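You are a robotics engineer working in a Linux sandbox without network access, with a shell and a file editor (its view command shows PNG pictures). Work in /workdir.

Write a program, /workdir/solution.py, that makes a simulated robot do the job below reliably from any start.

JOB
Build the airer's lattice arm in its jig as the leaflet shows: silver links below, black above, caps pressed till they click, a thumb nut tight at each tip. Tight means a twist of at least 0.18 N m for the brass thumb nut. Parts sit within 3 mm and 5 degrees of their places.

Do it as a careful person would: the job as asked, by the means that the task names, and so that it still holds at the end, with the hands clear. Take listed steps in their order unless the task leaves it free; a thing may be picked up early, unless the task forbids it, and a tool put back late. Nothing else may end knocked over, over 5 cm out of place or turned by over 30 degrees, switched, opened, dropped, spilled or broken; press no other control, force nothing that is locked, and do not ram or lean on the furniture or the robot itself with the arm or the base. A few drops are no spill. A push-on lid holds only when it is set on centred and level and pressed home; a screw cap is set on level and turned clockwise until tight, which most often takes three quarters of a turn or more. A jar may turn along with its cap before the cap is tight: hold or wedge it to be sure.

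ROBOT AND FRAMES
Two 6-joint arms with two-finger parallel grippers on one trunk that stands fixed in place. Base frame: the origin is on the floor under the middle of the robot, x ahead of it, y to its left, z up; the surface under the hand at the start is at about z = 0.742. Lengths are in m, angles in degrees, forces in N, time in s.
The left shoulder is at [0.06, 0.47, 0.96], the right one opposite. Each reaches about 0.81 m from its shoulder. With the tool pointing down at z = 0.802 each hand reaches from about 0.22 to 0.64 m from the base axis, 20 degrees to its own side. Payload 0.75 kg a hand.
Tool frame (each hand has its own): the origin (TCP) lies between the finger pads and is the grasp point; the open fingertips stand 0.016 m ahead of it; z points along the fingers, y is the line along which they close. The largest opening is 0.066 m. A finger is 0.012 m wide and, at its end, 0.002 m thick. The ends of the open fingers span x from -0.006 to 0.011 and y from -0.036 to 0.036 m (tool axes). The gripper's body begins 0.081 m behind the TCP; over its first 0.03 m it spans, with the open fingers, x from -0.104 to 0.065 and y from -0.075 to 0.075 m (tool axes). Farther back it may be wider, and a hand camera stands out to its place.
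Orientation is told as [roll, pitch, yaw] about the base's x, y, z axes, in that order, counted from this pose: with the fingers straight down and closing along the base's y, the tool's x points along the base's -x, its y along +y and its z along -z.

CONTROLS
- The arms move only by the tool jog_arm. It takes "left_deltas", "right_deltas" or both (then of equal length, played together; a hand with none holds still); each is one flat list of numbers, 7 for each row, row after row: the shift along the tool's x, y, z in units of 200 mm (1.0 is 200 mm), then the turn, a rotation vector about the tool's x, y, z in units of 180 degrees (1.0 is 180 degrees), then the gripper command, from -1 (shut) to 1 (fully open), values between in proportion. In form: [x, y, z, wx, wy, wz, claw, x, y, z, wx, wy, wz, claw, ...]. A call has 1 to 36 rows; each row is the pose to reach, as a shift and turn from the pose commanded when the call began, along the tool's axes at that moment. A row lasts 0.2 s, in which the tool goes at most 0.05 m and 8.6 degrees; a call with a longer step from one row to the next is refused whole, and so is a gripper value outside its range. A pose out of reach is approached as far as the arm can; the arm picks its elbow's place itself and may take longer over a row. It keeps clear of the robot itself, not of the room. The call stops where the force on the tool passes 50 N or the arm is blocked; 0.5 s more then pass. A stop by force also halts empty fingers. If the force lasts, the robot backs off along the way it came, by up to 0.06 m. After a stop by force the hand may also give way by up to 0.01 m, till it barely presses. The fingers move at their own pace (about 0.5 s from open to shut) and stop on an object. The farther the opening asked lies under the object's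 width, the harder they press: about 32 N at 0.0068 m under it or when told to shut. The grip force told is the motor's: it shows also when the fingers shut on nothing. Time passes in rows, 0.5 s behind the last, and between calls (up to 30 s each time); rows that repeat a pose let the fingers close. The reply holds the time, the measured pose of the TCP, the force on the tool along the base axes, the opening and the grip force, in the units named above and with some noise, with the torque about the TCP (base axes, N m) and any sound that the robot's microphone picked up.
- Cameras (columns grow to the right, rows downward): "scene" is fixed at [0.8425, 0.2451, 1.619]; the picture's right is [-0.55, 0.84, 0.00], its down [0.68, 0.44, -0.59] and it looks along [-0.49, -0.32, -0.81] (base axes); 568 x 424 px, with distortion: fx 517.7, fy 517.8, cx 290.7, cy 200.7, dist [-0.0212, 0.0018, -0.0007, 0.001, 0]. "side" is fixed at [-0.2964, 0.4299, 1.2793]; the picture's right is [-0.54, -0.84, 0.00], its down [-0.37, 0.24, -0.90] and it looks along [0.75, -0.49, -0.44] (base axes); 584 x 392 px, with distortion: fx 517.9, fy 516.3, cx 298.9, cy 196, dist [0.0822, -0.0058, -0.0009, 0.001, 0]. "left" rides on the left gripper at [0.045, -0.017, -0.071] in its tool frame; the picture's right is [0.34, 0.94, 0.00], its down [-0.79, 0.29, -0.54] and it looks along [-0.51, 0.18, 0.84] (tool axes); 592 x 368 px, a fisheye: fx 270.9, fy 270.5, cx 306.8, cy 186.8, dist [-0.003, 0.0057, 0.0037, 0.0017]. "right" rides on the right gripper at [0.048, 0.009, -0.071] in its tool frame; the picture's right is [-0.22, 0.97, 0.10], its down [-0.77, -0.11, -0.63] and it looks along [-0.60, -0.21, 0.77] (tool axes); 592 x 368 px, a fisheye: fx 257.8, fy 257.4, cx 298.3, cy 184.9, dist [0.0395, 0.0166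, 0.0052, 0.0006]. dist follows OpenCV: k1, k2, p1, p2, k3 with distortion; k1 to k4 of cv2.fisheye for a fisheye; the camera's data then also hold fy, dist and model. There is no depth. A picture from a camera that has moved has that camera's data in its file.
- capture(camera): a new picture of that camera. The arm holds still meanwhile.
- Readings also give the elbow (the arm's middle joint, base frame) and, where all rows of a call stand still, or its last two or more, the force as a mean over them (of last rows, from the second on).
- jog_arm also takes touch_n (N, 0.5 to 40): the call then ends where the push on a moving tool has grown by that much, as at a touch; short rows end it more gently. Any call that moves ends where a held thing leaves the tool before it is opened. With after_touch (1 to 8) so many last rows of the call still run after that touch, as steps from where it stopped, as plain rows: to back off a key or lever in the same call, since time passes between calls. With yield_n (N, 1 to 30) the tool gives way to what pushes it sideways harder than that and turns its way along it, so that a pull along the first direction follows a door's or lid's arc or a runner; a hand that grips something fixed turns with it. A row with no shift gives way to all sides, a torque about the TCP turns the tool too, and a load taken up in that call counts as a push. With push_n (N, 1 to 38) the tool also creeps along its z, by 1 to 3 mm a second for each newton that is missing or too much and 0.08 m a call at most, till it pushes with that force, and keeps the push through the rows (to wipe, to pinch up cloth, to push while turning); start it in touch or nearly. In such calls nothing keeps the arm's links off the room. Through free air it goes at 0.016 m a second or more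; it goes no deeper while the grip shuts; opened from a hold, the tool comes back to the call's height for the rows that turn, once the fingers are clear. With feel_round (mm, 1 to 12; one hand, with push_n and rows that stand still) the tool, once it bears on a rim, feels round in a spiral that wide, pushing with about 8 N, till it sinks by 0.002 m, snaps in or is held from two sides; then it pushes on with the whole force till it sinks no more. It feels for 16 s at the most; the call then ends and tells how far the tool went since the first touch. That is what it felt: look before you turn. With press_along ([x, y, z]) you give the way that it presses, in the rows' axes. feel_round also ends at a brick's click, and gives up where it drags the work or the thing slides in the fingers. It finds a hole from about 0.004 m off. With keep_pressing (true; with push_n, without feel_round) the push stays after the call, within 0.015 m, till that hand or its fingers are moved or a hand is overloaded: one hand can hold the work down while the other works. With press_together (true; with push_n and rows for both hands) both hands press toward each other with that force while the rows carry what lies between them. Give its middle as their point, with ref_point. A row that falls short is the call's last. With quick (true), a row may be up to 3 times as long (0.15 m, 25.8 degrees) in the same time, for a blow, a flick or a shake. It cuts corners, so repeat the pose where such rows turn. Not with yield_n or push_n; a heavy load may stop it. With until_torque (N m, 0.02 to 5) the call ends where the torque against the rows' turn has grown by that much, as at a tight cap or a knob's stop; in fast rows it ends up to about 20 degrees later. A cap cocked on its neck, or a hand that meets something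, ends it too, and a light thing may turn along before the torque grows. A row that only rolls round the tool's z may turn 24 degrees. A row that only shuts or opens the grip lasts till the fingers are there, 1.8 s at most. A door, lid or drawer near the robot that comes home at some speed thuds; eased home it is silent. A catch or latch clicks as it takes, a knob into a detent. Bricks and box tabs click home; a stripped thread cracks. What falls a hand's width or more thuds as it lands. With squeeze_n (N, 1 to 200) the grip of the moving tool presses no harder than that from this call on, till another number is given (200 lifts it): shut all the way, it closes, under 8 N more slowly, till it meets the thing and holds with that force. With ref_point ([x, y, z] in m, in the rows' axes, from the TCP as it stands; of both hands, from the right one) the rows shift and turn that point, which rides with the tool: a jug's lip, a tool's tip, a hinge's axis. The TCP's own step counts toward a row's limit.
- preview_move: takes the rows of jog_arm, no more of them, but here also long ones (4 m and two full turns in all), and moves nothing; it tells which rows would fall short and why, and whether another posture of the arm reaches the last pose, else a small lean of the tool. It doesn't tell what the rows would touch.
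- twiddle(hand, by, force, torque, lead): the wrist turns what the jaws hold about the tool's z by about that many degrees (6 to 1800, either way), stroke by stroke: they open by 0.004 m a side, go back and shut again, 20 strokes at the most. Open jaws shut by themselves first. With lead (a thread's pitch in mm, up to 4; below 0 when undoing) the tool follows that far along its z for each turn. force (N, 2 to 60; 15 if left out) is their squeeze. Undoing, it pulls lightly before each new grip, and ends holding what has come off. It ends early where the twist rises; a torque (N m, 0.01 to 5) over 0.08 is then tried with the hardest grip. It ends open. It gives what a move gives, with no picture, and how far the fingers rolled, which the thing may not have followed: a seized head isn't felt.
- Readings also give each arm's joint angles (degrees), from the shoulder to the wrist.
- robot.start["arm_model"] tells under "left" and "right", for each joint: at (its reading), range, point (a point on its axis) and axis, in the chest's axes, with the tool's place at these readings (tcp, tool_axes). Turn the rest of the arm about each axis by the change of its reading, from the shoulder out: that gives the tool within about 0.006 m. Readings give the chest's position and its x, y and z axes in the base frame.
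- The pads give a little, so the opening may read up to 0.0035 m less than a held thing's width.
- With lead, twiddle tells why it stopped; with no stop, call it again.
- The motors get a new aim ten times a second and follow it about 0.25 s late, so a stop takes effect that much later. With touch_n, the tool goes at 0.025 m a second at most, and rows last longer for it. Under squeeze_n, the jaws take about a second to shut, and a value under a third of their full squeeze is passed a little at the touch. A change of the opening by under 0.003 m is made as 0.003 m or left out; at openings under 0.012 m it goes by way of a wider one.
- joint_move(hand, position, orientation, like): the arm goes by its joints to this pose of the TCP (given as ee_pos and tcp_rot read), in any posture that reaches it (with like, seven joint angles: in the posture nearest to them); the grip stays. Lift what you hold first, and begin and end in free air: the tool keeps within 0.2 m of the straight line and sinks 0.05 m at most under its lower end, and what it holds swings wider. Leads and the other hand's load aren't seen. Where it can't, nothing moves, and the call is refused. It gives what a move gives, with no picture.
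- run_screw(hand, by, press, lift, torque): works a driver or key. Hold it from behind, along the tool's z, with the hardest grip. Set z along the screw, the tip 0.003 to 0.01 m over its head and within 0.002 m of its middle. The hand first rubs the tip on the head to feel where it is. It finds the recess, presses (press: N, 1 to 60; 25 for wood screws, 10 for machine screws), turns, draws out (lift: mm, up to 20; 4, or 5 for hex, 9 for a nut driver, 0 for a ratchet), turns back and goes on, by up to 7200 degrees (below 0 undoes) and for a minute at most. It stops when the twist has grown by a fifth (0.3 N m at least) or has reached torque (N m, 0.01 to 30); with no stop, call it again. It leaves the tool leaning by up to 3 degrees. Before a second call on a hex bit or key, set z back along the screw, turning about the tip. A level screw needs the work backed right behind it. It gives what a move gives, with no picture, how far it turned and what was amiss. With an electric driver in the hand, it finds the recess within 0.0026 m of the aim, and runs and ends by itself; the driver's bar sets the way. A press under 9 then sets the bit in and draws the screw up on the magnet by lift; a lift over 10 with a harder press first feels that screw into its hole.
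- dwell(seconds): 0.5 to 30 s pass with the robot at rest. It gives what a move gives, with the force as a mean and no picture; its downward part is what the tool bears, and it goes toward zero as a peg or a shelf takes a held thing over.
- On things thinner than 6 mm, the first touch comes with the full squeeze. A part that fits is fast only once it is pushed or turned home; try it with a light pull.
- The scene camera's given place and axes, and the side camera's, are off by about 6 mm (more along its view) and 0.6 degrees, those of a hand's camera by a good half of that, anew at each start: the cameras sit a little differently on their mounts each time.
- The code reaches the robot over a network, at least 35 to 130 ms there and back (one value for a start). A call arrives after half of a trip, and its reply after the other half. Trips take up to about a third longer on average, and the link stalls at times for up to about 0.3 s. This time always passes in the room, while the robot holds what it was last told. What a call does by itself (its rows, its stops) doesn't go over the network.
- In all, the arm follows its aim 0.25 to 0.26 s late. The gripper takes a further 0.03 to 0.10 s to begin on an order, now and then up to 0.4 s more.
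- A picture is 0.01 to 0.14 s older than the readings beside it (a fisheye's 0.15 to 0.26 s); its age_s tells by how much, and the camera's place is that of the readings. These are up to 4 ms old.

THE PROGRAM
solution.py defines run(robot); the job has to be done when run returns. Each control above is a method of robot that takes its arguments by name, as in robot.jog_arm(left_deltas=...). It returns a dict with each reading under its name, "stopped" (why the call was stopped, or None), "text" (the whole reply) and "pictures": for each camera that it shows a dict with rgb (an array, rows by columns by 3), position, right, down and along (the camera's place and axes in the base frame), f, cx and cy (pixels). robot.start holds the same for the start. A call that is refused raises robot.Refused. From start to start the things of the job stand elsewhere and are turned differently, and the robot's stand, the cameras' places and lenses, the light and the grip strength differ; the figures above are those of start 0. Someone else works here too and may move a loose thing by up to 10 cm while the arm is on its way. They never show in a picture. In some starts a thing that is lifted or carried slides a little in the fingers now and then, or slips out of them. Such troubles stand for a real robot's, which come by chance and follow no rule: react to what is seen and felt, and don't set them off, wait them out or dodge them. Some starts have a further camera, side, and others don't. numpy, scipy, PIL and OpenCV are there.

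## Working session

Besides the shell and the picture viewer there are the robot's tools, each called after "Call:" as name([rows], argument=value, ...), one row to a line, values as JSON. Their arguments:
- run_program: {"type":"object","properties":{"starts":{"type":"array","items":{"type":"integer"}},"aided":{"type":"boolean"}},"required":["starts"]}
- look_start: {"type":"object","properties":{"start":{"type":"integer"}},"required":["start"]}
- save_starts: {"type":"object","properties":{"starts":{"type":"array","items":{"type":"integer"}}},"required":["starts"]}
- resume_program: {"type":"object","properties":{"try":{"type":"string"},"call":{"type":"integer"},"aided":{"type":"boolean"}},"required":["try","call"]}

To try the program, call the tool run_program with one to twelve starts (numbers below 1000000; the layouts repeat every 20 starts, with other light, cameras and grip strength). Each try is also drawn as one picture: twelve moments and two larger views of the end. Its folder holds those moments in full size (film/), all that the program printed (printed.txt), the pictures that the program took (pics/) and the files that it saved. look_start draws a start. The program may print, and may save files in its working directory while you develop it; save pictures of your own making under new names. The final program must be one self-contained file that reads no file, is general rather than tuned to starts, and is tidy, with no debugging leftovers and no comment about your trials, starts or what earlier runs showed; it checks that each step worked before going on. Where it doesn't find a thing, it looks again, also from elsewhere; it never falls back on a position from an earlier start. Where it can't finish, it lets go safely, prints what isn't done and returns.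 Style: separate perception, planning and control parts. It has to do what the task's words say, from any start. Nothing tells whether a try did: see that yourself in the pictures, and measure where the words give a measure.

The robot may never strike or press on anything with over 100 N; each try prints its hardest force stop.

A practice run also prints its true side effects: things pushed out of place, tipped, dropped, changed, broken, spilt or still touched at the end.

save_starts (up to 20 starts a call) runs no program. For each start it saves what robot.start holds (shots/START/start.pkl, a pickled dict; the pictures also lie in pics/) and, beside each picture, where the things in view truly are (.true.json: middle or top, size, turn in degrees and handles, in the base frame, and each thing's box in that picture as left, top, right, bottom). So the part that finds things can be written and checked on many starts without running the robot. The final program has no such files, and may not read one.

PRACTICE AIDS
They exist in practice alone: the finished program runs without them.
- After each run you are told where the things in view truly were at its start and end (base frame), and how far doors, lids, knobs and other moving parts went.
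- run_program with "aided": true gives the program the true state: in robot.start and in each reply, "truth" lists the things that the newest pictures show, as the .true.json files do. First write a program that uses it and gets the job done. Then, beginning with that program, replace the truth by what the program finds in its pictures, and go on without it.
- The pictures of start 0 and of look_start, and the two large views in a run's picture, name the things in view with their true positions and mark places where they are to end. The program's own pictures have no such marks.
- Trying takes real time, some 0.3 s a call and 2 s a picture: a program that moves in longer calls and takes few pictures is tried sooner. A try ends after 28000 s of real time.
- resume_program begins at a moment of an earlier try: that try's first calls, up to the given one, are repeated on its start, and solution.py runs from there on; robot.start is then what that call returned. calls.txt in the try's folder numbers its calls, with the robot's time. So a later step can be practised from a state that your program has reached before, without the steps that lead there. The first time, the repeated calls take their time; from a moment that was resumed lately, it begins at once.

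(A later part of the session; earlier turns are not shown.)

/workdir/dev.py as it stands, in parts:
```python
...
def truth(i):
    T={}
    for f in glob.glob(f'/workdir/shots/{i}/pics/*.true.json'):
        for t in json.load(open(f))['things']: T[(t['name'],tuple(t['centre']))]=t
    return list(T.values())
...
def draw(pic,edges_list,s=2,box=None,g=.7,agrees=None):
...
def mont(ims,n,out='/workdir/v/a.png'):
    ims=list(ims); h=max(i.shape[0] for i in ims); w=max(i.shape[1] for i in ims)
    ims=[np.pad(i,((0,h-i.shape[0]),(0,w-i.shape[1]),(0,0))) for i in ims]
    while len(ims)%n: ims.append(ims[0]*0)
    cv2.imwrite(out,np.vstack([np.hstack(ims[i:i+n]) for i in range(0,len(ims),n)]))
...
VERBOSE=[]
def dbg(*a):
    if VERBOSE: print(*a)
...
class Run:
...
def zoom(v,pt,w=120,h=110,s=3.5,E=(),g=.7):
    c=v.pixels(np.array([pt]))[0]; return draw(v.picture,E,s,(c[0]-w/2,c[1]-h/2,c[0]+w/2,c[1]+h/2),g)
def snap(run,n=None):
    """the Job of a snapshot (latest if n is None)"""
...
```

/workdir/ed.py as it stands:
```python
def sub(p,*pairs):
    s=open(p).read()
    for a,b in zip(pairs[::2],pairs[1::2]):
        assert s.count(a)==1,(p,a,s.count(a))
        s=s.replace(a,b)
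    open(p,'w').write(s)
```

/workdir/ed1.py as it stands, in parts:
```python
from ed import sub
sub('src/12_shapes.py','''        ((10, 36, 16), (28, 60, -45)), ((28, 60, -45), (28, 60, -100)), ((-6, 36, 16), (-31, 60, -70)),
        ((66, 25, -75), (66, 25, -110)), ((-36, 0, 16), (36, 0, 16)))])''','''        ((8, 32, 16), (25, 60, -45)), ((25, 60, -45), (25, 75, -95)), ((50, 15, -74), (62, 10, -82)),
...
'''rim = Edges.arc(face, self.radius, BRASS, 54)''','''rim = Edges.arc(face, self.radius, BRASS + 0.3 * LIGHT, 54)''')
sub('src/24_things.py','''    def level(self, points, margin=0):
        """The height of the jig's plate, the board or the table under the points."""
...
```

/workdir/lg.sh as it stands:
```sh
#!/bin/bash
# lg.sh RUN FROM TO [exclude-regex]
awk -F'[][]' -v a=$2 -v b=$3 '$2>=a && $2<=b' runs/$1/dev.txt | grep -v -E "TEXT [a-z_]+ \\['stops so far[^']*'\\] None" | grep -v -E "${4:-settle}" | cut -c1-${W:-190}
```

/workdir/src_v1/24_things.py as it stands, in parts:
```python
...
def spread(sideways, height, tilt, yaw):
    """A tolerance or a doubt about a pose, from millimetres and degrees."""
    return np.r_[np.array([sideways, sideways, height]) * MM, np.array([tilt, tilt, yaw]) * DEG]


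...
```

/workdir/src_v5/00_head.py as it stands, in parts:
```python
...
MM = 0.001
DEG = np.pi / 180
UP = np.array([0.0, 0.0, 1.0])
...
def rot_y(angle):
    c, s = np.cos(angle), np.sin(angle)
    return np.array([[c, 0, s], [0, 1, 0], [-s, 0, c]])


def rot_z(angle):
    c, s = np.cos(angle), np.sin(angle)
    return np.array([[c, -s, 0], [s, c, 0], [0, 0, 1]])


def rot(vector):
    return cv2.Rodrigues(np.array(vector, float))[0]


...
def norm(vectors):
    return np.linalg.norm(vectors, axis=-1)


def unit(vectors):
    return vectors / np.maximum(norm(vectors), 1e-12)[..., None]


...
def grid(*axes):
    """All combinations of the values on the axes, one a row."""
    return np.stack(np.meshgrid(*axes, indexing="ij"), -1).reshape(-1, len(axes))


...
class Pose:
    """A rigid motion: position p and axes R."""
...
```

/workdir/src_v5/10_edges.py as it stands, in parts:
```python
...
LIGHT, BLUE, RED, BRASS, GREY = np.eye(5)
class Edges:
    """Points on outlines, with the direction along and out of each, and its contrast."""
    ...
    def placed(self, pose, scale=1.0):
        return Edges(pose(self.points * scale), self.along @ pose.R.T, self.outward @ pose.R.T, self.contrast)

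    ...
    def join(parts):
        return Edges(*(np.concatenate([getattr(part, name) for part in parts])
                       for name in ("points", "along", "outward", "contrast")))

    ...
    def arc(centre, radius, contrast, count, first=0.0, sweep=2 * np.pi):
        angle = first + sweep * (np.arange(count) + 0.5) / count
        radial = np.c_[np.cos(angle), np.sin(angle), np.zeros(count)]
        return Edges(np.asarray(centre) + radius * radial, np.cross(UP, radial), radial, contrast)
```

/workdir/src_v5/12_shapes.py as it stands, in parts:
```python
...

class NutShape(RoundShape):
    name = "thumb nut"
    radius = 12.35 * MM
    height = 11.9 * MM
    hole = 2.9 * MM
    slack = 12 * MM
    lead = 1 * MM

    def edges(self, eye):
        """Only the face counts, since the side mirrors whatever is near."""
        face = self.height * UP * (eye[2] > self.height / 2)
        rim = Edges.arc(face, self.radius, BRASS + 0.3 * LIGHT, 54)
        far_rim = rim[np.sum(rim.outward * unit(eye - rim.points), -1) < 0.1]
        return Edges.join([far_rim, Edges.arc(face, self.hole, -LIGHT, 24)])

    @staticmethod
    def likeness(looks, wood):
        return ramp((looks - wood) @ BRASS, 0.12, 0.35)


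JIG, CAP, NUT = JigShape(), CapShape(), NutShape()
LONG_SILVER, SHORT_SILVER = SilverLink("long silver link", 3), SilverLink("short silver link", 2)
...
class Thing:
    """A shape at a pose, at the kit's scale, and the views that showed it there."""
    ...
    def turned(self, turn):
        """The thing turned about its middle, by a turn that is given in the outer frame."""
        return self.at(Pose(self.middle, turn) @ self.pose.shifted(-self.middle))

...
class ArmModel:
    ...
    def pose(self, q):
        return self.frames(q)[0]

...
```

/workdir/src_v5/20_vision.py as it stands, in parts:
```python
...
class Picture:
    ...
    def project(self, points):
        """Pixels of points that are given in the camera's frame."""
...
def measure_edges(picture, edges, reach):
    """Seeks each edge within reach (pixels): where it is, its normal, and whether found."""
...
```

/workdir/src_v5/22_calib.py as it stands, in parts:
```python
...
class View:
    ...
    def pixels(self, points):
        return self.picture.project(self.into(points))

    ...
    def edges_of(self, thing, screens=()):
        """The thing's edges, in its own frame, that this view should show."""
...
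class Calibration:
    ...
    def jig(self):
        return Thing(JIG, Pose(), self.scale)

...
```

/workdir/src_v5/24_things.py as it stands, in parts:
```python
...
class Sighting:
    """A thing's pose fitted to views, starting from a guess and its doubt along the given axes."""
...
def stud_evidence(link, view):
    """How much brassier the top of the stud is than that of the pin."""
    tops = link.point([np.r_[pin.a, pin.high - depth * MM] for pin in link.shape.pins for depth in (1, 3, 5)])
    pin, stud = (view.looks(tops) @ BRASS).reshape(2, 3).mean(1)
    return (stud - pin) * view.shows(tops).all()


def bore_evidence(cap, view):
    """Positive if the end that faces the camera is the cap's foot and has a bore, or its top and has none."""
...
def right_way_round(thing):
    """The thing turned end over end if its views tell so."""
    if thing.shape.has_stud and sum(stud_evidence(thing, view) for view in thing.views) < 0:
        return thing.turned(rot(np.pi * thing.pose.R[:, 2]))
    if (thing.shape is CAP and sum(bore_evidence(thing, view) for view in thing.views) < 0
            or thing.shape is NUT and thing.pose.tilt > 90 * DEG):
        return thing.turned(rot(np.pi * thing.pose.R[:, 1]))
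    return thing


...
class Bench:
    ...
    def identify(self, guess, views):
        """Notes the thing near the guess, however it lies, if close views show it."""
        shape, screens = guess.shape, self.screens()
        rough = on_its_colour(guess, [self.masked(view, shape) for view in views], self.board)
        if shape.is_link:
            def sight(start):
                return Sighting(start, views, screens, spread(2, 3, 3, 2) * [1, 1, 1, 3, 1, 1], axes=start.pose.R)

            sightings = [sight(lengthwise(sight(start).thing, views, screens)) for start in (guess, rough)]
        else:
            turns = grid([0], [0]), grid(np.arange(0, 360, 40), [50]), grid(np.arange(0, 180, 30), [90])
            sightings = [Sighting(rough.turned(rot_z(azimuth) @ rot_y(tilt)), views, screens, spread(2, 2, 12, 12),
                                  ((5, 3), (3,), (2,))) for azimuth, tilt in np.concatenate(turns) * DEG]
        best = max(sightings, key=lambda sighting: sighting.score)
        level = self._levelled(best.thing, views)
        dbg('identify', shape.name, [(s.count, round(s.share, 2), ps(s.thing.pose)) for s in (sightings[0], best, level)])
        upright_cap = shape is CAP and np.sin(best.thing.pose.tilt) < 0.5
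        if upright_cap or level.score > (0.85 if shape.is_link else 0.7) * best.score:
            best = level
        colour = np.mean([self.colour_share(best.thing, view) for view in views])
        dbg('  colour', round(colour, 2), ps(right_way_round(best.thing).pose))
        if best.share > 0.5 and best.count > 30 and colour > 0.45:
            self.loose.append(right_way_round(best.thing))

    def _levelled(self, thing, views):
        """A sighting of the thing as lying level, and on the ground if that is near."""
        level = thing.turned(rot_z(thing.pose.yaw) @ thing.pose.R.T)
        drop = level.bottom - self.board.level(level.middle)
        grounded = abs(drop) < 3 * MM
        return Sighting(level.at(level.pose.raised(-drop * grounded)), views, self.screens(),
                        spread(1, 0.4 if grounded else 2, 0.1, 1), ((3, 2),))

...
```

```bash
cd /workdir && cat dev.py; ls runs/027_start40/pics | wc -l; ./lg.sh 027_start40 680 745 'settle|sink|wind|press'
```

```text
import glob,pickle,sys,json,os
for _f in sorted(glob.glob('/workdir/src/*.py')): exec(compile(open(_f).read(),_f,'exec'))
np.set_printoptions(precision=2,legacy='1.25',suppress=True,linewidth=200)
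def start(i): return pickle.load(open(f'/workdir/shots/{i}/start.pkl','rb'))
def truth(i):
    T={}
    for f in glob.glob(f'/workdir/shots/{i}/pics/*.true.json'):
        for t in json.load(open(f))['things']: T[(t['name'],tuple(t['centre']))]=t
    return list(T.values())
def readpose(r,side): return Pose(r[side+'_ee_pos'],Rotation.from_euler('xyz',r[side+'_tcp_rot'],degrees=True).as_matrix()@np.diag([-1.,1,-1]))
def draw(pic,edges_list,s=2,box=None,g=.7,agrees=None):
    im=(255*(np.clip(pic.rgb[:,:,::-1],0,255)/255.)**g).astype(np.uint8)
    im[pic.usable==0]=im[pic.usable==0]*.6+np.array([40,0,40])
    x0,y0,x1,y1=[int(v) for v in (box if box is not None else (0,0,im.shape[1],im.shape[0]))]
    im=cv2.warpAffine(im,np.array([[s,0,(.5-x0)*s-.5],[0,s,(.5-y0)*s-.5]],float),(int((x1-x0)*s),int((y1-y0)*s)),flags=cv2.INTER_CUBIC)
    for k,e in enumerate(edges_list):
        uv=(pic.project(e.points if hasattr(e,'points') else e)-[x0,y0]+.5)*s-.5
        for j,(u,v) in enumerate(uv):
            col=[(0,255,0),(0,255,255),(255,0,255),(255,255,0)][k%4]
            if agrees is not None and k==0 and not agrees[j]: col=(0,0,255)
            if abs(u)<5000 and abs(v)<5000: cv2.circle(im,(int(u*16),int(v*16)),14,col,-1,cv2.LINE_AA,4)
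    return im
def mont(ims,n,out='/workdir/v/a.png'):
    ims=list(ims); h=max(i.shape[0] for i in ims); w=max(i.shape[1] for i in ims)
    ims=[np.pad(i,((0,h-i.shape[0]),(0,w-i.shape[1]),(0,0))) for i in ims]
    while len(ims)%n: ims.append(ims[0]*0)
    cv2.imwrite(out,np.vstack([np.hstack(ims[i:i+n]) for i in range(0,len(ims),n)]))
def load(run): return pickle.load(open(f'/workdir/runs/{run}/log.pkl','rb'))
def replay_views(run,upto=None):
    """calibration and views (dict call index -> view) of a logged run"""
    L=load(run); st=L[0][2]
    fixed=[View(p,p.told) for p in (Picture(st['pictures'][c]) for c in('scene','side') if c in st['pictures'])]
    cal=Calibration({s:ArmModel(s,st) for s in SIDES}); cal.rough_jig=find_jig(fixed,.757)
    C={s:HandCamera(s,st,cal) for s in SIDES}; items=[(s,s,st['pictures'][s],st) for s in SIDES]; last=st
    for i,(n,k,r) in enumerate(L[:upto]):
        if n=='capture':
            if k['camera'] in SIDES: items.append((i,k['camera'],r['pictures'][k['camera']],last))
        elif 'left_ee_pos' in r: last=r
    V={}
    for rep in range(2):
        for i,s,d,r in (items[:14] if rep==0 else items):
            V[i]=C[s].view(d,cal.arms[s].read_joints(r),r[s+'_gripper_width'],()); V[i].side=s; V[i].saw=C[s].saw_jig
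    return cal,V,L
def ortho(view,frame,x0,x1,y0,y1,z,cell=.001):
    xs=np.arange(x1,x0,-cell); ys=np.arange(y1,y0,-cell); P=frame(grid(xs,ys,[z]).reshape(len(xs),len(ys),3))
    px=view.pixels(P); im=sample(view.picture.rgb,px)*view.picture.shows(px)[...,None]
    return (255*(np.clip(im[:,:,::-1],0,255)/255.)**.7).astype(np.uint8).copy()
SV=(1,2,3,4,5,11,12,13,15,35)
def survey(i):
    cal,V,T=pickle.load(open(f'/workdir/sv/{i}.pkl','rb'))
    for v in V: v.picture.rgb=v.picture.rgb.astype(np.float32)
    return cal,V,T
def tthings(cal,T):
    out=[]
    for t in T:
        sh={'long silver link':LONG_SILVER,'short silver link':SHORT_SILVER,'long black link':LONG_BLACK,'short black link':SHORT_BLACK,'red pivot cap':CAP,'brass thumb nut':NUT}.get(t['name'])
        if sh: 
            th=Thing(sh,cal.base()@Pose(np.r_[t['centre'][:2],t['foot_top_z'][0]-sh.foot*cal.scale],rot_z(t['yaw']*DEG)),cal.scale); th.t=t; out.append(th)
    return out
def commands(L,side):
    """per call: (index, commanded joints, measured joints, reply)"""
    A=ArmModel(side,L[0][2]); cmd=None; out=[]
    for i,(n,k,r) in enumerate(L):
        if n=='joint_move' and k['hand']==side: cmd=readpose({side+'_ee_pos':k['position'],side+'_tcp_rot':k['orientation']},side)
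        elif n=='jog_arm' and side+'_deltas' in k and cmd:
            d=np.array(k[side+'_deltas'][-7:]); cmd=cmd@Pose(d[:3]*.2,rot(d[3:6]*np.pi))
            if r['stopped'] or len(k)>1+('squeeze_n' in k): cmd=None; continue
        else:
            if k.get('hand')==side: cmd=None
            continue
        out.append((i,A.joints(cmd),A.read_joints(r),r))
    return A,out
VERBOSE=[]
def dbg(*a):
    if VERBOSE: print(*a)
SH={s.name:s for s in(CAP,NUT,LONG_SILVER,SHORT_SILVER,LONG_BLACK,SHORT_BLACK)}
def ps(p): return '(%.1f %.1f %.1f y%.1f t%.1f)'%(*(p.p*1e3),p.yaw/DEG,p.tilt/DEG)
class Run:
    def __init__(s,run): s.L=load(run); s.K=pickle.load(open(f'/workdir/runs/{run}/keep.pkl','rb'))
    def __getitem__(s,i):
        k=s.K[i]; n,kw,r=s.L[i]; p=Picture(r['pictures'][kw['camera']],k['white']); p.usable=np.unpackbits(k['usable'])[:p.usable.size].reshape(p.usable.shape)
        v=View(p,Pose(*k['cam']),Pose(*k['tool'])); T=lambda t:t and Thing(SH[t[0]],Pose(t[1],t[2]),t[3])
        v.things=[T(t) for t in k['things']]; v.held=T(k['held']); v.side=kw['camera']; return v
def show(R,ids,n=3,s=1,zoom=None,marks=True):
    ims=[]
    for i in ids:
        v=R[i]; ts=v.things+([v.held.at(v.tool@v.held.pose)] if v.held else [])
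        E=[v.edges_of(t,[k for k in ts if k is not t]).placed(v.into@t.pose,t.scale) for t in ts] if marks else []
        c=v.pixels(v.tool([[.01,0,.012]]))[0]; box=zoom and (c[0]-zoom[0]/2,c[1]-zoom[1]/2,c[0]+zoom[0]/2,c[1]+zoom[1]/2)
        im=draw(v.picture,[Edges.join(E)] if E else [],s,box); cv2.putText(im,str(i),(2,14),0,.5,(0,255,255)); ims.append(im)
    mont(ims,n)
def zoom(v,pt,w=120,h=110,s=3.5,E=(),g=.7):
    c=v.pixels(np.array([pt]))[0]; return draw(v.picture,E,s,(c[0]-w/2,c[1]-h/2,c[0]+w/2,c[1]+h/2),g)
def snap(run,n=None):
    """the Job of a snapshot (latest if n is None)"""
    ns=sorted(int(f.split('snap')[1][:-4]) for f in glob.glob(f'/workdir/runs/{run}/snap*.pkl')); n=max(k for k in ns if n is None or k<=n)
    class U(pickle.Unpickler):
        def persistent_load(s,k):
            if isinstance(k,tuple): return np.load(f'/workdir/runs/{run}/big{k[1]}.npz')['a'].astype(k[2])
            return None if k in('robot','refused') else globals()[k]
    return U(open(f'/workdir/runs/{run}/snap{n}.pkl','rb')).load()
310
[680] look left True 128 0.99 [-0.12 -0.06 -0.17] [-0.01  0.03 -0.01]
[682] look left True 122 0.89 [ 0.07  0.11 -0.12] [ 0.03 -0.01 -0.  ]
[684] look left True 191 0.91 [-0.28  0.    0.15] [0.   0.   0.02]
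[684] follow thumb nut (-152.0 232.0 -6.3 y0.0 t0.0) 0.59
[686] look left True 115 0.97 [ 0.11  0.04 -0.02] [0.01 0.01 0.01]
[688] look left True 68 0.99 [0.12 0.31 0.11] [0.05 0.03 0.04]
[691] look left True 81 0.99 [-0.41  0.1  -0.02] [ 0.03  0.05 -0.06]
[691] identify thumb nut [(94, 0.73, '(-151.8 231.0 -8.8 y-2.0 t2.5)'), (94, 0.76, '(-152.4 231.3 -8.8 y-1.1 t8.9)'), (92, 0.72, '(-151.5 231.3 -8.2 y-1.1 t0.0)')]
[691]   colour 1.0 (-151.5 231.3 -8.2 y-1.1 t0.0)
[691] === PLAN thumb nut left 0.2 lean 0 [ 3.5  0.  19.1] True (-151.5 231.3 -8.2 y-46.1 t0.0) (0.3 171.4 21.5 y15.0 t0.0)
[693] look left True 103 0.98 [ 0.21  0.09 -0.05] [0.02 0.03 0.03]
[693] confirm thumb nut 35 0.74 [-0.08  0.06 -0.47] [ 0.03  0.17 -0.  ] [-0.  0.  0.] 1.0
[697] look left True 51 0.96 [ 0.39 -0.12  0.38] [-0.03 -0.05  0.01]
[697] confirm thumb nut 36 0.71 [ 0.07 -0.13  0.04] [0.25 0.03 0.  ] [ 0. -0.  0.] 1.0
[702] shut 22.8 24.5 [ 0.42 -0.13  0.4 ]
[704] look left False 51 0.96 [ 0. -0. -0.] [ 0. -0. -0.]
[704] track 18 0.51 [-0.58  0.04 -0.  ] | slid 25 0.74 [-0.02  0.11 -1.64] [ 0.    9.16 -0.  ] SLID
[708] look left True 63 1.0 [-0.63 -0.06 -0.17] [-0.01  0.09  0.02]
[708] track 24 0.71 [-0.   -0.09 -0.  ] | slid 25 0.74 [ 0.03  0.04 -0.01] [-0.    0.78  0.  ] 
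[717] left 11.6 entry 13.2
[721] look left True 59 0.91 [-0.22  0.13 -0.14] [0.01 0.02 0.02]
[721] NUT (-0.2 170.8 25.5 y-0.0 t0.1) (0.3 171.4 21.5 y15.0 t0.0) 6 0.12
[725] !!! TROUBLE a thumb nut is on its stud but not tight
[732] look left True 124 0.95 [ 0.01 -0.06 -0.13] [-0.01  0.01  0.  ]
[732] GONE thumb nut (6.0 169.1 30.6 y108.3 t9.0) False
[732] follow thumb nut (70.0 164.0 -6.3 y0.0 t0.0) 0.6
[734] look left True 238 0.97 [-0.02  0.1  -0.04] [-0.02 -0.01 -0.02]
[736] look left True 91 0.97 [-0.75 -0.22 -0.21] [-0.04  0.12 -0.09]
[738] look left True 61 0.9 [ 0.27 -0.11 -0.09] [-0.03 -0.07  0.02]
[738] identify thumb nut [(102, 0.78, '(64.1 166.2 -1.8 y3.9 t2.8)'), (102, 0.78, '(64.1 166.2 -1.8 y3.9 t2.8)'), (97, 0.75, '(64.3 166.4 -1.9 y3.9 t0.0)')]
[738]   colour 1.0 (64.3 166.4 -1.9 y3.9 t0.0)
[738] === PLAN thumb nut left 0.6 lean 0 [ 3.5  0.  19.1] True (64.3 166.4 -1.9 y-41.1 t0.0) (0.3 171.4 21.5 y15.0 t0.0)
[740] look left True 85 0.97 [ 0.04 -0.09  0.02] [-0.02  0.   -0.04]
[740] confirm thumb nut 39 0.81 [ 0.03 -0.02  0.03] [ 0.13 -0.06  0.  ] [ 0. -0. -0.] 1.0
[743] look left True 54 0.93 [ 0.08 -0.1  -0.12] [-0.01 -0.02  0.01]
[743] confirm thumb nut 39 0.75 [-0.12  0.08  0.02] [0.03 0.04 0.  ] [0. 0. 0.] 1.0
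```

```bash
cd /workdir && cat > t57.py <<'E'
from dev import *
R=Run('027_start40')
ims=[]
for i,p in [(663,(-159.3,198.1,0)),(686,(-151.5,231.3,0)),(688,(-151.5,231.3,0)),(691,(-151.5,231.3,0)),(697,(-151.5,231.3,0)),(736,(64.3,166.4,7)),(738,(64.3,166.4,7)),(1057,(-26.7,-170,7)),(1059,(-26.7,-170,7))]:
    i=min(R.K,key=lambda k:abs(k-i)); v=R[i]
    im=zoom(v,np.array(p)*MM,100,90,4.5); cv2.putText(im,str(i),(2,14),0,.5,(0,255,255)); ims.append(im)
mont(ims,3)
E
python t57.py; grep -h -A12 '"brass thumb nut"' shots/0/pics/*scene.true.json | head -40; python - <<'E'
import sys; sys.path.insert(0,'/workdir')
from dev import *
for i in range(40):
    print(i,[(t['size'],t['foot_top_z'], {k:v for k,v in t.items() if k not in('size','foot_top_z','name','centre','box','yaw')}) for t in truth(i) if 'nut' in t['name']])
E
```

```text
{"time_s": 0.0, "things": [{"name": "long silver link", "centre": [0.459, 0.272, 0.773], "size": [0.164, 0.016, 0.023], "yaw": 99.0, "tilt": 0, "foot_top_z": [0.762, 0.785], "box": [383, 321, 480, 366]}, {"name": "long silver link", "centre": [0.427, 0.278, 0.773], "size": [0.164, 0.016, 0.023], "yaw": 100.0, "tilt": 0, "foot_top_z": [0.762, 0.785], "box": [394, 308, 491, 351]}, {"name": "short silver link", "centre": [0.371, 0.268, 0.775], "size": [0.09, 0.016, 0.026], "yaw": 57.0, "tilt": 0, "foot_top_z": [0.762, 0.788], "box": [432, 277, 466, 324]}, {"name": "short silver link", "centre": [0.318, 0.274, 0.775], "size": [0.09, 0.016, 0.026], "yaw": -93.0, "tilt": 0, "foot_top_z": [0.762, 0.788], "box": [440, 264, 487, 296]}, {"name": "long black link", "centre": [0.49, -0.329, 0.769], "size": [0.164, 0.016, 0.004], "yaw": 99.0, "tilt": 0, "foot_top_z": [0.767, 0.771], "box": [111, 183, 183, 214]}, {"name": "long black link", "centre": [0.441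, -0.324, 0.769], "size": [0.164, 0.016, 0.004], "yaw": 92.0, "tilt": 0, "foot_top_z": [0.767, 0.771], "box": [133, 164, 197, 202]}, {"name": "short black link", "centre": [0.396, -0.327, 0.769], "size": [0.09, 0.016, 0.004], "yaw": -69.0, "tilt": 0, "foot_top_z": [0.767, 0.771], "box": [157, 161, 198, 174]}, {"name": "short black link", "centre": [0.346, -0.329, 0.769], "size": [0.09, 0.016, 0.004], "yaw": -104.0, "tilt": 0, "foot_top_z": [0.767, 0.771], "box": [178, 139, 207, 165]}, {"name": "red pivot cap", "centre": [0.305, 0.079, 0.759], "size": [0.015, 0.015, 0.013], "yaw": -165.0, "tilt": 0, "foot_top_z": [0.753, 0.766], "box": [366, 223, 374, 233]}, {"name": "red pivot cap", "centre": [0.272, -0.043, 0.748], "size": [0.015, 0.015, 0.013], "yaw": 62.0, "tilt": 0, "foot_top_z": [0.742, 0.754], "box": [320, 188, 328, 197]}, {"name": "red pivot cap", "centre": [0.309, -0.052, 0.759], "size": [0.015, 0.015, 0.013], "yaw": -50.0, "tilt": 0, "foot_top_z": [0.753, 0.766], "box": [308, 196, 315, 204]}, {"name": "red pivot cap", "centre": [0.323, -0.123, 0.759], "size": [0.015, 0.015, 0.013], "yaw": -29.0, "tilt": 0, "foot_top_z": [0.753, 0.766], "box": [274, 184, 282, 194]}, {"name": "red pivot cap", "centre": [0.342, 0.038, 0.759], "size": [0.015, 0.015, 0.013], "yaw": 68.0, "tilt": 0, "foot_top_z": [0.753, 0.766], "box": [338, 228, 346, 237]}, {"name": "red pivot cap", "centre": [0.366, 0.012, 0.759], "size": [0.015, 0.015, 0.013], "yaw": 56.0, "tilt": 0, "foot_top_z": [0.753, 0.766], "box": [320, 230, 328, 240]}, {"name": "brass thumb nut", "centre": [0.29, 0.167, 0.759], "size": [0.024, 0.024, 0.012], "yaw": 177.0, "tilt": 0, "foot_top_z": [0.753, 0.765], "box": [407, 236, 421, 250]}, {"name": "red pivot cap", "centre": [0.344, -0.064, 0.759], "size": [0.015, 0.015, 0.013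], "yaw": -175.0, "tilt": 0, "foot_top_z": [0.753, 0.766], "box": [293, 204, 301, 214]}]}
0 [([0.024, 0.024, 0.012], [0.753, 0.765], {'tilt': 0})]
1 [([0.025, 0.025, 0.012], [0.759, 0.771], {'tilt': 0})]
2 [([0.026, 0.026, 0.012], [0.76, 0.772], {'tilt': 0})]
3 [([0.024, 0.024, 0.011], [0.749, 0.76], {'tilt': 0})]
4 [([0.025, 0.025, 0.012], [0.742, 0.754], {'tilt': 0})]
5 [([0.024, 0.024, 0.011], [0.757, 0.768], {'tilt': 0})]
6 [([0.023, 0.023, 0.011], [0.752, 0.763], {'tilt': 0})]
7 [([0.026, 0.026, 0.012], [0.746, 0.758], {'tilt': 0})]
8 [([0.024, 0.024, 0.011], [0.752, 0.764], {'tilt': 0})]
9 [([0.024, 0.024, 0.012], [0.745, 0.757], {'tilt': 0})]
10 [([0.024, 0.024, 0.011], [0.76, 0.771], {'tilt': 0})]
11 [([0.023, 0.023, 0.011], [0.742, 0.769], {'tilt': 50})]
12 [([0.027, 0.027, 0.013], [0.753, 0.766], {'tilt': 0})]
13 [([0.025, 0.025, 0.012], [0.752, 0.764], {'tilt': 0})]
14 [([0.024, 0.024, 0.011], [0.757, 0.768], {'tilt': 0})]
15 [([0.027, 0.027, 0.013], [0.743, 0.756], {'tilt': 0})]
16 [([0.025, 0.025, 0.012], [0.742, 0.754], {'tilt': 0})]
17 [([0.027, 0.027, 0.013], [0.742, 0.755], {'tilt': 0})]
18 [([0.024, 0.024, 0.011], [0.76, 0.772], {'tilt': 0})]
19 [([0.026, 0.026, 0.013], [0.748, 0.761], {'tilt': 0})]
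20 [([0.024, 0.024, 0.012], [0.753, 0.765], {'tilt': 0})]
21 [([0.025, 0.025, 0.012], [0.759, 0.771], {'tilt': 0})]
22 [([0.026, 0.026, 0.012], [0.76, 0.772], {'tilt': 0})]
23 [([0.024, 0.024, 0.011], [0.749, 0.76], {'tilt': 0})]
24 [([0.025, 0.025, 0.012], [0.742, 0.754], {'tilt': 0})]
25 [([0.024, 0.024, 0.011], [0.757, 0.768], {'tilt': 0})]
26 [([0.023, 0.023, 0.011], [0.752, 0.763], {'tilt': 0})]
27 [([0.026, 0.026, 0.012], [0.746, 0.758], {'tilt': 0})]
28 [([0.024, 0.024, 0.011], [0.752, 0.764], {'tilt': 0})]
29 [([0.024, 0.024, 0.012], [0.745, 0.757], {'tilt': 0})]
30 [([0.024, 0.024, 0.011], [0.76, 0.771], {'tilt': 0})]
31 [([0.023, 0.023, 0.011], [0.742, 0.769], {'tilt': 50})]
32 [([0.027, 0.027, 0.013], [0.753, 0.766], {'tilt': 0})]
33 [([0.025, 0.025, 0.012], [0.752, 0.764], {'tilt': 0})]
34 [([0.024, 0.024, 0.011], [0.757, 0.768], {'tilt': 0})]
35 [([0.027, 0.027, 0.013], [0.743, 0.756], {'tilt': 0})]
36 [([0.025, 0.025, 0.012], [0.742, 0.754], {'tilt': 0})]
37 [([0.027, 0.027, 0.013], [0.742, 0.755], {'tilt': 0})]
38 [([0.024, 0.024, 0.011], [0.76, 0.772], {'tilt': 0})]
39 [([0.026, 0.026, 0.013], [0.748, 0.761], {'tilt': 0})]
```

View /workdir/v/a.png

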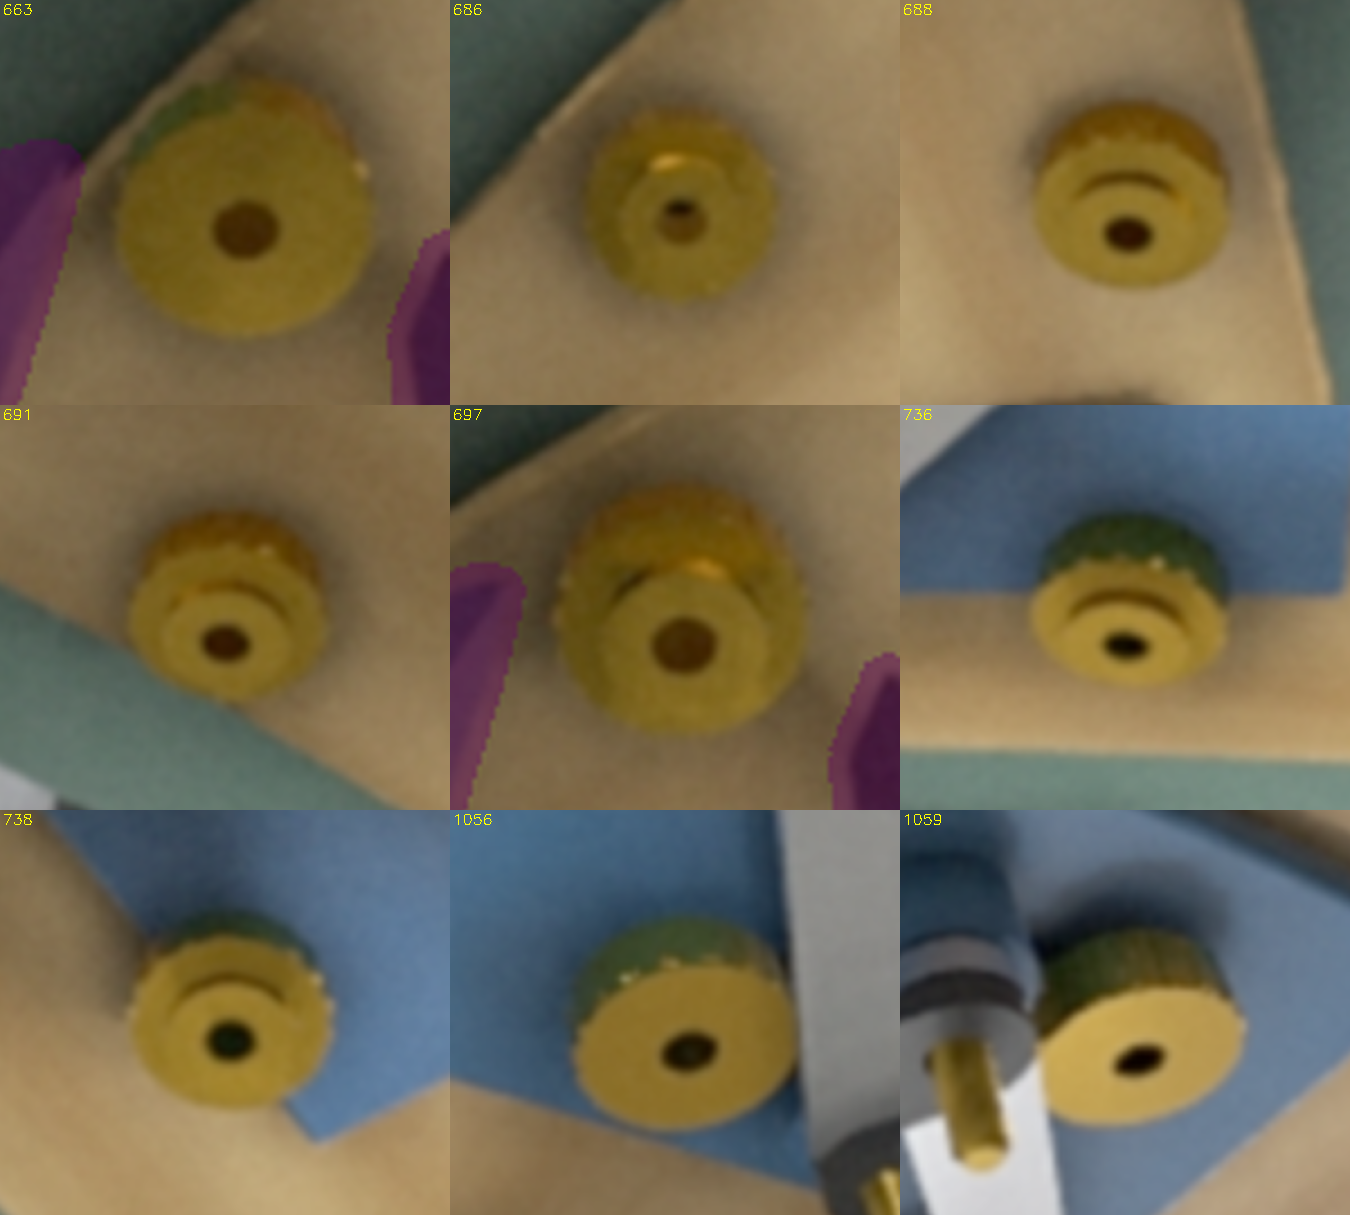

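```bash
cd /workdir && python - <<'E'
from ed import sub
sub('src/12_shapes.py','''class NutShape(RoundShape):
    name = "thumb nut"
    radius = 12.35 * MM
    height = 11.9 * MM
    hole = 2.9 * MM
    slack = 12 * MM
    lead = 1 * MM

    def edges(self, eye):
        """Only the face counts, since the side mirrors whatever is near."""
        face = self.height * UP * (eye[2] > self.height / 2)
        rim = Edges.arc(face, self.radius, BRASS + 0.3 * LIGHT, 54)
        far_rim = rim[np.sum(rim.outward * unit(eye - rim.points), -1) < 0.1]
        return Edges.join([far_rim, Edges.arc(face, self.hole, -LIGHT, 24)])
''','''class NutShape(RoundShape):
    """A knurled wheel on a narrower collar."""

    name = "thumb nut"
    radius = 12.35 * MM
    height = 11.9 * MM
    collar = 3 * MM
    hole = 2.9 * MM
    slack = 10 * MM
    lead = 1 * MM

    def edges(self, eye):
        """Only the wheel's face and the bore's mouth count, since the sides mirror whatever is near."""
        face, mouth = (self.height, self.height) if eye[2] > self.height / 2 else (self.collar, 0)
        rim = Edges.arc(face * UP, self.radius, BRASS + 0.3 * LIGHT, 54)
        far_rim = rim[np.sum(rim.outward * unit(eye - rim.points), -1) < 0.1]
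        return Edges.join([far_rim, Edges.arc(mouth * UP, self.hole, -LIGHT, 24)])
''')
sub('src/24_things.py','''    if thing.shape.has_stud and sum(stud_evidence(thing, view) for view in thing.views) < 0:
        return thing.turned(rot(np.pi * thing.pose.R[:, 2]))
    if (thing.shape is CAP and sum(bore_evidence(thing, view) for view in thing.views) < 0
            or thing.shape is NUT and thing.pose.tilt > 90 * DEG):
        return thing.turned(rot(np.pi * thing.pose.R[:, 1]))
    return thing
''','''    turned = thing.turned(rot(np.pi * thing.pose.R[:, 2 if thing.shape.is_link else 1]))
    if thing.shape is NUT:
        one_way, other_way = (Sighting(guess, thing.views, (), spread(1, 0.5, 0.5, 0.5)) for guess in (thing, turned))
        dbg('nut way', [(s.count, round(s.share, 2)) for s in (one_way, other_way)])
        return other_way.thing if other_way.score > 1.2 * one_way.score else thing
    evidence = {SHORT_SILVER: stud_evidence, CAP: bore_evidence}.get(thing.shape)
    return turned if evidence and sum(evidence(thing, view) for view in thing.views) < 0 else thing
''',
'''            turns = grid([0], [0]), grid(np.arange(0, 360, 40), [50]), grid(np.arange(0, 180, 30), [90])
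''','''            turns = grid([0], [0, 180]), grid(np.arange(0, 360, 40), [50, 90, 130])
''',
'''        """A sighting of the thing as lying level, and on the ground if that is near."""
        level = thing.turned(rot_z(thing.pose.yaw) @ thing.pose.R.T)
        drop = level.bottom - self.board.level(level.middle)
        grounded = abs(drop) < 3 * MM
''','''        """A sighting of the thing as lying level on either face, and on the ground if that is near."""
        face = np.diag([1, -1, -1] if thing.pose.tilt > 90 * DEG else [1, 1, 1])
        level = thing.turned(rot_z(thing.pose.yaw) @ face @ thing.pose.R.T)
        drop = level.bottom - self.board.level(level.middle)
        grounded = drop < 3 * MM
''')
E
cat > t58.py <<'E'
from dev import *
R=Run('027_start40'); J=snap('027_start40',660); B=J.bench
VERBOSE.append(1)
for col in (2.6,3,3.4):
  NutShape.collar=col*MM; print('collar',col)
  for ids,p in [((686,688,691),(-152,232,-6.3)),((734,736,738),(66,166,-6.3)),((1027,1029,1032),(-116,-184,-6.3)),((1054,1056,1059),(-24,-170,-6.3))]:
    V=[R[min(R.K,key=lambda k:abs(k-i))] for i in ids]; B.loose=[]
    leads=[l for _,l in itertools.islice(B.leads(NUT,V[0]),8)]; g=min(leads,key=lambda l:norm(l.pose.p-np.array(p)*MM))
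    t=time.time(); B.identify(g,V); print(round(time.time()-t,1),'s')
E
python t58.py
```

```text
collar 2.6
identify thumb nut [(94, 0.73, '(-151.8 231.0 -8.8 y-2.0 t2.5)'), (122, 0.96, '(-151.5 231.4 5.7 y-178.0 t178.1)'), (125, 0.98, '(-151.6 231.3 5.7 y-178.0 t180.0)')]
nut way [(126, 0.98), (94, 0.73)]
  colour 1.0 (-151.6 231.3 5.7 y-178.0 t180.0)
nut way [(126, 0.98), (94, 0.73)]
1.1 s
identify thumb nut [(102, 0.78, '(64.1 166.2 -1.8 y3.9 t2.8)'), (129, 0.99, '(64.5 166.5 12.7 y-143.7 t178.2)'), (127, 0.98, '(64.4 166.5 12.6 y-143.7 t180.0)')]
nut way [(129, 0.98), (100, 0.78)]
  colour 0.99 (64.4 166.5 12.6 y-143.7 t180.0)
nut way [(129, 0.98), (100, 0.78)]
1.1 s
identify thumb nut [(101, 0.74, '(-118.6 -185.2 -9.1 y0.5 t8.4)'), (103, 0.76, '(-117.9 -186.2 5.1 y179.8 t175.3)'), (102, 0.74, '(-118.3 -185.3 5.3 y179.8 t180.0)')]
nut way [(98, 0.72), (76, 0.55)]
  colour 1.0 (-118.3 -185.3 5.3 y179.8 t180.0)
nut way [(98, 0.72), (76, 0.55)]
1.1 s
identify thumb nut [(112, 0.94, '(-26.6 -169.7 1.3 y0.0 t2.8)'), (113, 0.95, '(-26.7 -169.7 1.3 y-0.8 t2.6)'), (106, 0.91, '(-26.7 -170.0 1.3 y-0.8 t0.0)')]
nut way [(117, 0.89), (79, 0.59)]
  colour 0.98 (-26.7 -170.0 1.3 y-0.8 t0.0)
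nut way [(117, 0.89), (79, 0.59)]
1.1 s
collar 3
identify thumb nut [(94, 0.73, '(-151.8 231.0 -8.8 y-2.0 t2.5)'), (125, 0.98, '(-151.6 231.3 6.0 y-178.0 t179.2)'), (125, 0.98, '(-151.6 231.2 6.0 y-178.0 t180.0)')]
nut way [(125, 0.98), (93, 0.73)]
  colour 1.0 (-151.6 231.2 6.0 y-178.0 t180.0)
nut way [(125, 0.98), (93, 0.73)]
1.1 s
identify thumb nut [(102, 0.78, '(64.1 166.2 -1.8 y3.9 t2.8)'), (129, 0.98, '(64.4 166.4 12.9 y-143.9 t179.4)'), (127, 0.98, '(64.4 166.4 12.9 y-143.9 t180.0)')]
nut way [(128, 0.98), (99, 0.77)]
  colour 0.99 (64.4 166.4 12.9 y-143.9 t180.0)
nut way [(128, 0.98), (99, 0.77)]
1.1 s
identify thumb nut [(101, 0.74, '(-118.6 -185.2 -9.1 y0.5 t8.4)'), (101, 0.74, '(-118.6 -185.2 -9.1 y0.5 t8.4)'), (79, 0.57, '(-117.7 -186.4 -7.7 y0.5 t0.0)')]
nut way [(102, 0.76), (100, 0.73)]
  colour 0.99 (-118.6 -185.2 -9.1 y0.5 t8.4)
nut way [(102, 0.76), (100, 0.73)]
1.1 s
identify thumb nut [(112, 0.94, '(-26.6 -169.7 1.3 y0.0 t2.8)'), (113, 0.95, '(-26.7 -169.7 1.3 y-0.8 t2.6)'), (106, 0.91, '(-26.7 -170.0 1.3 y-0.8 t0.0)')]
nut way [(117, 0.89), (76, 0.57)]
  colour 0.98 (-26.7 -170.0 1.3 y-0.8 t0.0)
nut way [(117, 0.89), (76, 0.57)]
1.1 s
collar 3.4
identify thumb nut [(94, 0.73, '(-151.8 231.0 -8.8 y-2.0 t2.5)'), (125, 0.98, '(-151.6 231.2 6.3 y-178.0 t179.4)'), (122, 0.98, '(-151.7 231.2 6.2 y-178.0 t180.0)')]
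nut way [(125, 0.98), (93, 0.73)]
  colour 1.0 (-151.7 231.2 6.2 y-178.0 t180.0)
nut way [(125, 0.98), (93, 0.73)]
1.1 s
identify thumb nut [(102, 0.78, '(64.1 166.2 -1.8 y3.9 t2.8)'), (131, 0.98, '(64.3 166.5 13.1 y96.6 t179.2)'), (129, 0.98, '(64.4 166.4 13.1 y96.6 t180.0)')]
nut way [(128, 0.98), (99, 0.76)]
  colour 1.0 (64.4 166.4 13.1 y96.6 t180.0)
nut way [(128, 0.98), (99, 0.76)]
1.1 s
identify thumb nut [(101, 0.74, '(-118.6 -185.2 -9.1 y0.5 t8.4)'), (103, 0.74, '(-118.1 -186.2 6.0 y179.8 t175.4)'), (99, 0.72, '(-118.3 -185.3 5.8 y179.8 t180.0)')]
nut way [(99, 0.72), (78, 0.57)]
  colour 1.0 (-118.3 -185.3 5.8 y179.8 t180.0)
nut way [(99, 0.72), (78, 0.57)]
1.1 s
identify thumb nut [(112, 0.94, '(-26.6 -169.7 1.3 y0.0 t2.8)'), (113, 0.95, '(-26.7 -169.7 1.3 y-0.8 t2.6)'), (106, 0.91, '(-26.7 -170.0 1.3 y-0.8 t0.0)')]
nut way [(117, 0.89), (74, 0.55)]
  colour 0.98 (-26.7 -170.0 1.3 y-0.8 t0.0)
nut way [(117, 0.89), (74, 0.55)]
1.1 s
```

```bash
cd /workdir && cat > t59.py <<'E'
from dev import *
R=Run('027_start40'); J=snap('027_start40',660); B=J.bench
t=Thing(NUT,Pose(np.array([-118.3,-185.3,5.5])*MM,rot_y(np.pi)),B.board.jig.scale)
ims=[]
for i in (1025,1027,1029,1032,1035,1038):
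    i=min(R.K,key=lambda k:abs(k-i)); v=R[i]; e=v.edges_of(t).placed(v.into@t.pose,t.scale)
    seen,ac,f=measure_edges(v.picture,e,2); ok=f&(abs(np.sum((v.picture.project(e.points)-seen)*ac,-1))<1)
    c=v.pixels(np.array([t.middle]))[0]; im=draw(v.picture,[e],4.5,(c[0]-50,c[1]-45,c[0]+50,c[1]+45),agrees=ok); cv2.putText(im,str(i),(2,14),0,.5,(0,255,255)); ims.append(im)
mont(ims,3)
E
python t59.py;  ./lg.sh 027_start40 1020 1040 'settle|sink|wind|press'
```

```text
[1021] look right True 166 0.99 [-0.12  0.04  0.01] [-0.01  0.03 -0.01]
[1023] look right True 136 0.97 [-0.11 -0.73 -0.2 ] [-0.16  0.03 -0.02]
[1025] look right True 138 1.0 [-0.15  0.35  0.06] [ 0.09  0.03 -0.  ]
[1025] follow thumb nut (-114.0 -184.0 -6.3 y0.0 t0.0) 0.28
[1027] look right True 169 0.97 [-0.06 -0.09 -0.08] [-0.01  0.05  0.01]
[1029] look right True 142 0.99 [-0.21  0.36  0.06] [ 0.06 -0.   -0.03]
[1032] look right True 49 1.0 [-0.03  0.34 -0.48] [0.08 0.06 0.02]
[1032] identify thumb nut [(106, 0.78, '(-118.5 -185.1 -9.1 y-2.4 t8.4)'), (106, 0.78, '(-118.5 -185.1 -9.1 y-2.4 t8.4)'), (76, 0.56, '(-117.7 -186.4 -7.7 y-2.4 t0.0)')]
[1032]   colour 0.99 (-118.5 -185.1 -9.1 y-2.4 t8.4)
[1032] === PLAN thumb nut right 1.6 lean 0 [ 3.5  0.  19.1] True (-118.5 -185.1 -9.1 y117.3 t8.4) (1.0 -171.1 21.5 y60.0 t0.0)
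[1035] look right True 125 1.0 [-0.46  0.37  0.25] [0.07 0.01 0.03]
[1035] confirm thumb nut 36 0.71 [0.03 0.1  0.06] [-0.85  0.55  0.  ] [-0.   -0.   -0.01] 0.61
[1038] look right True 107 0.99 [-0.4   0.39 -0.15] [0.02 0.02 0.06]
[1038] confirm thumb nut 31 0.58 [ 0.78 -0.45  0.12] [-0.33  0.06  0.  ] [-0.   -0.   -0.02] 0.72
```

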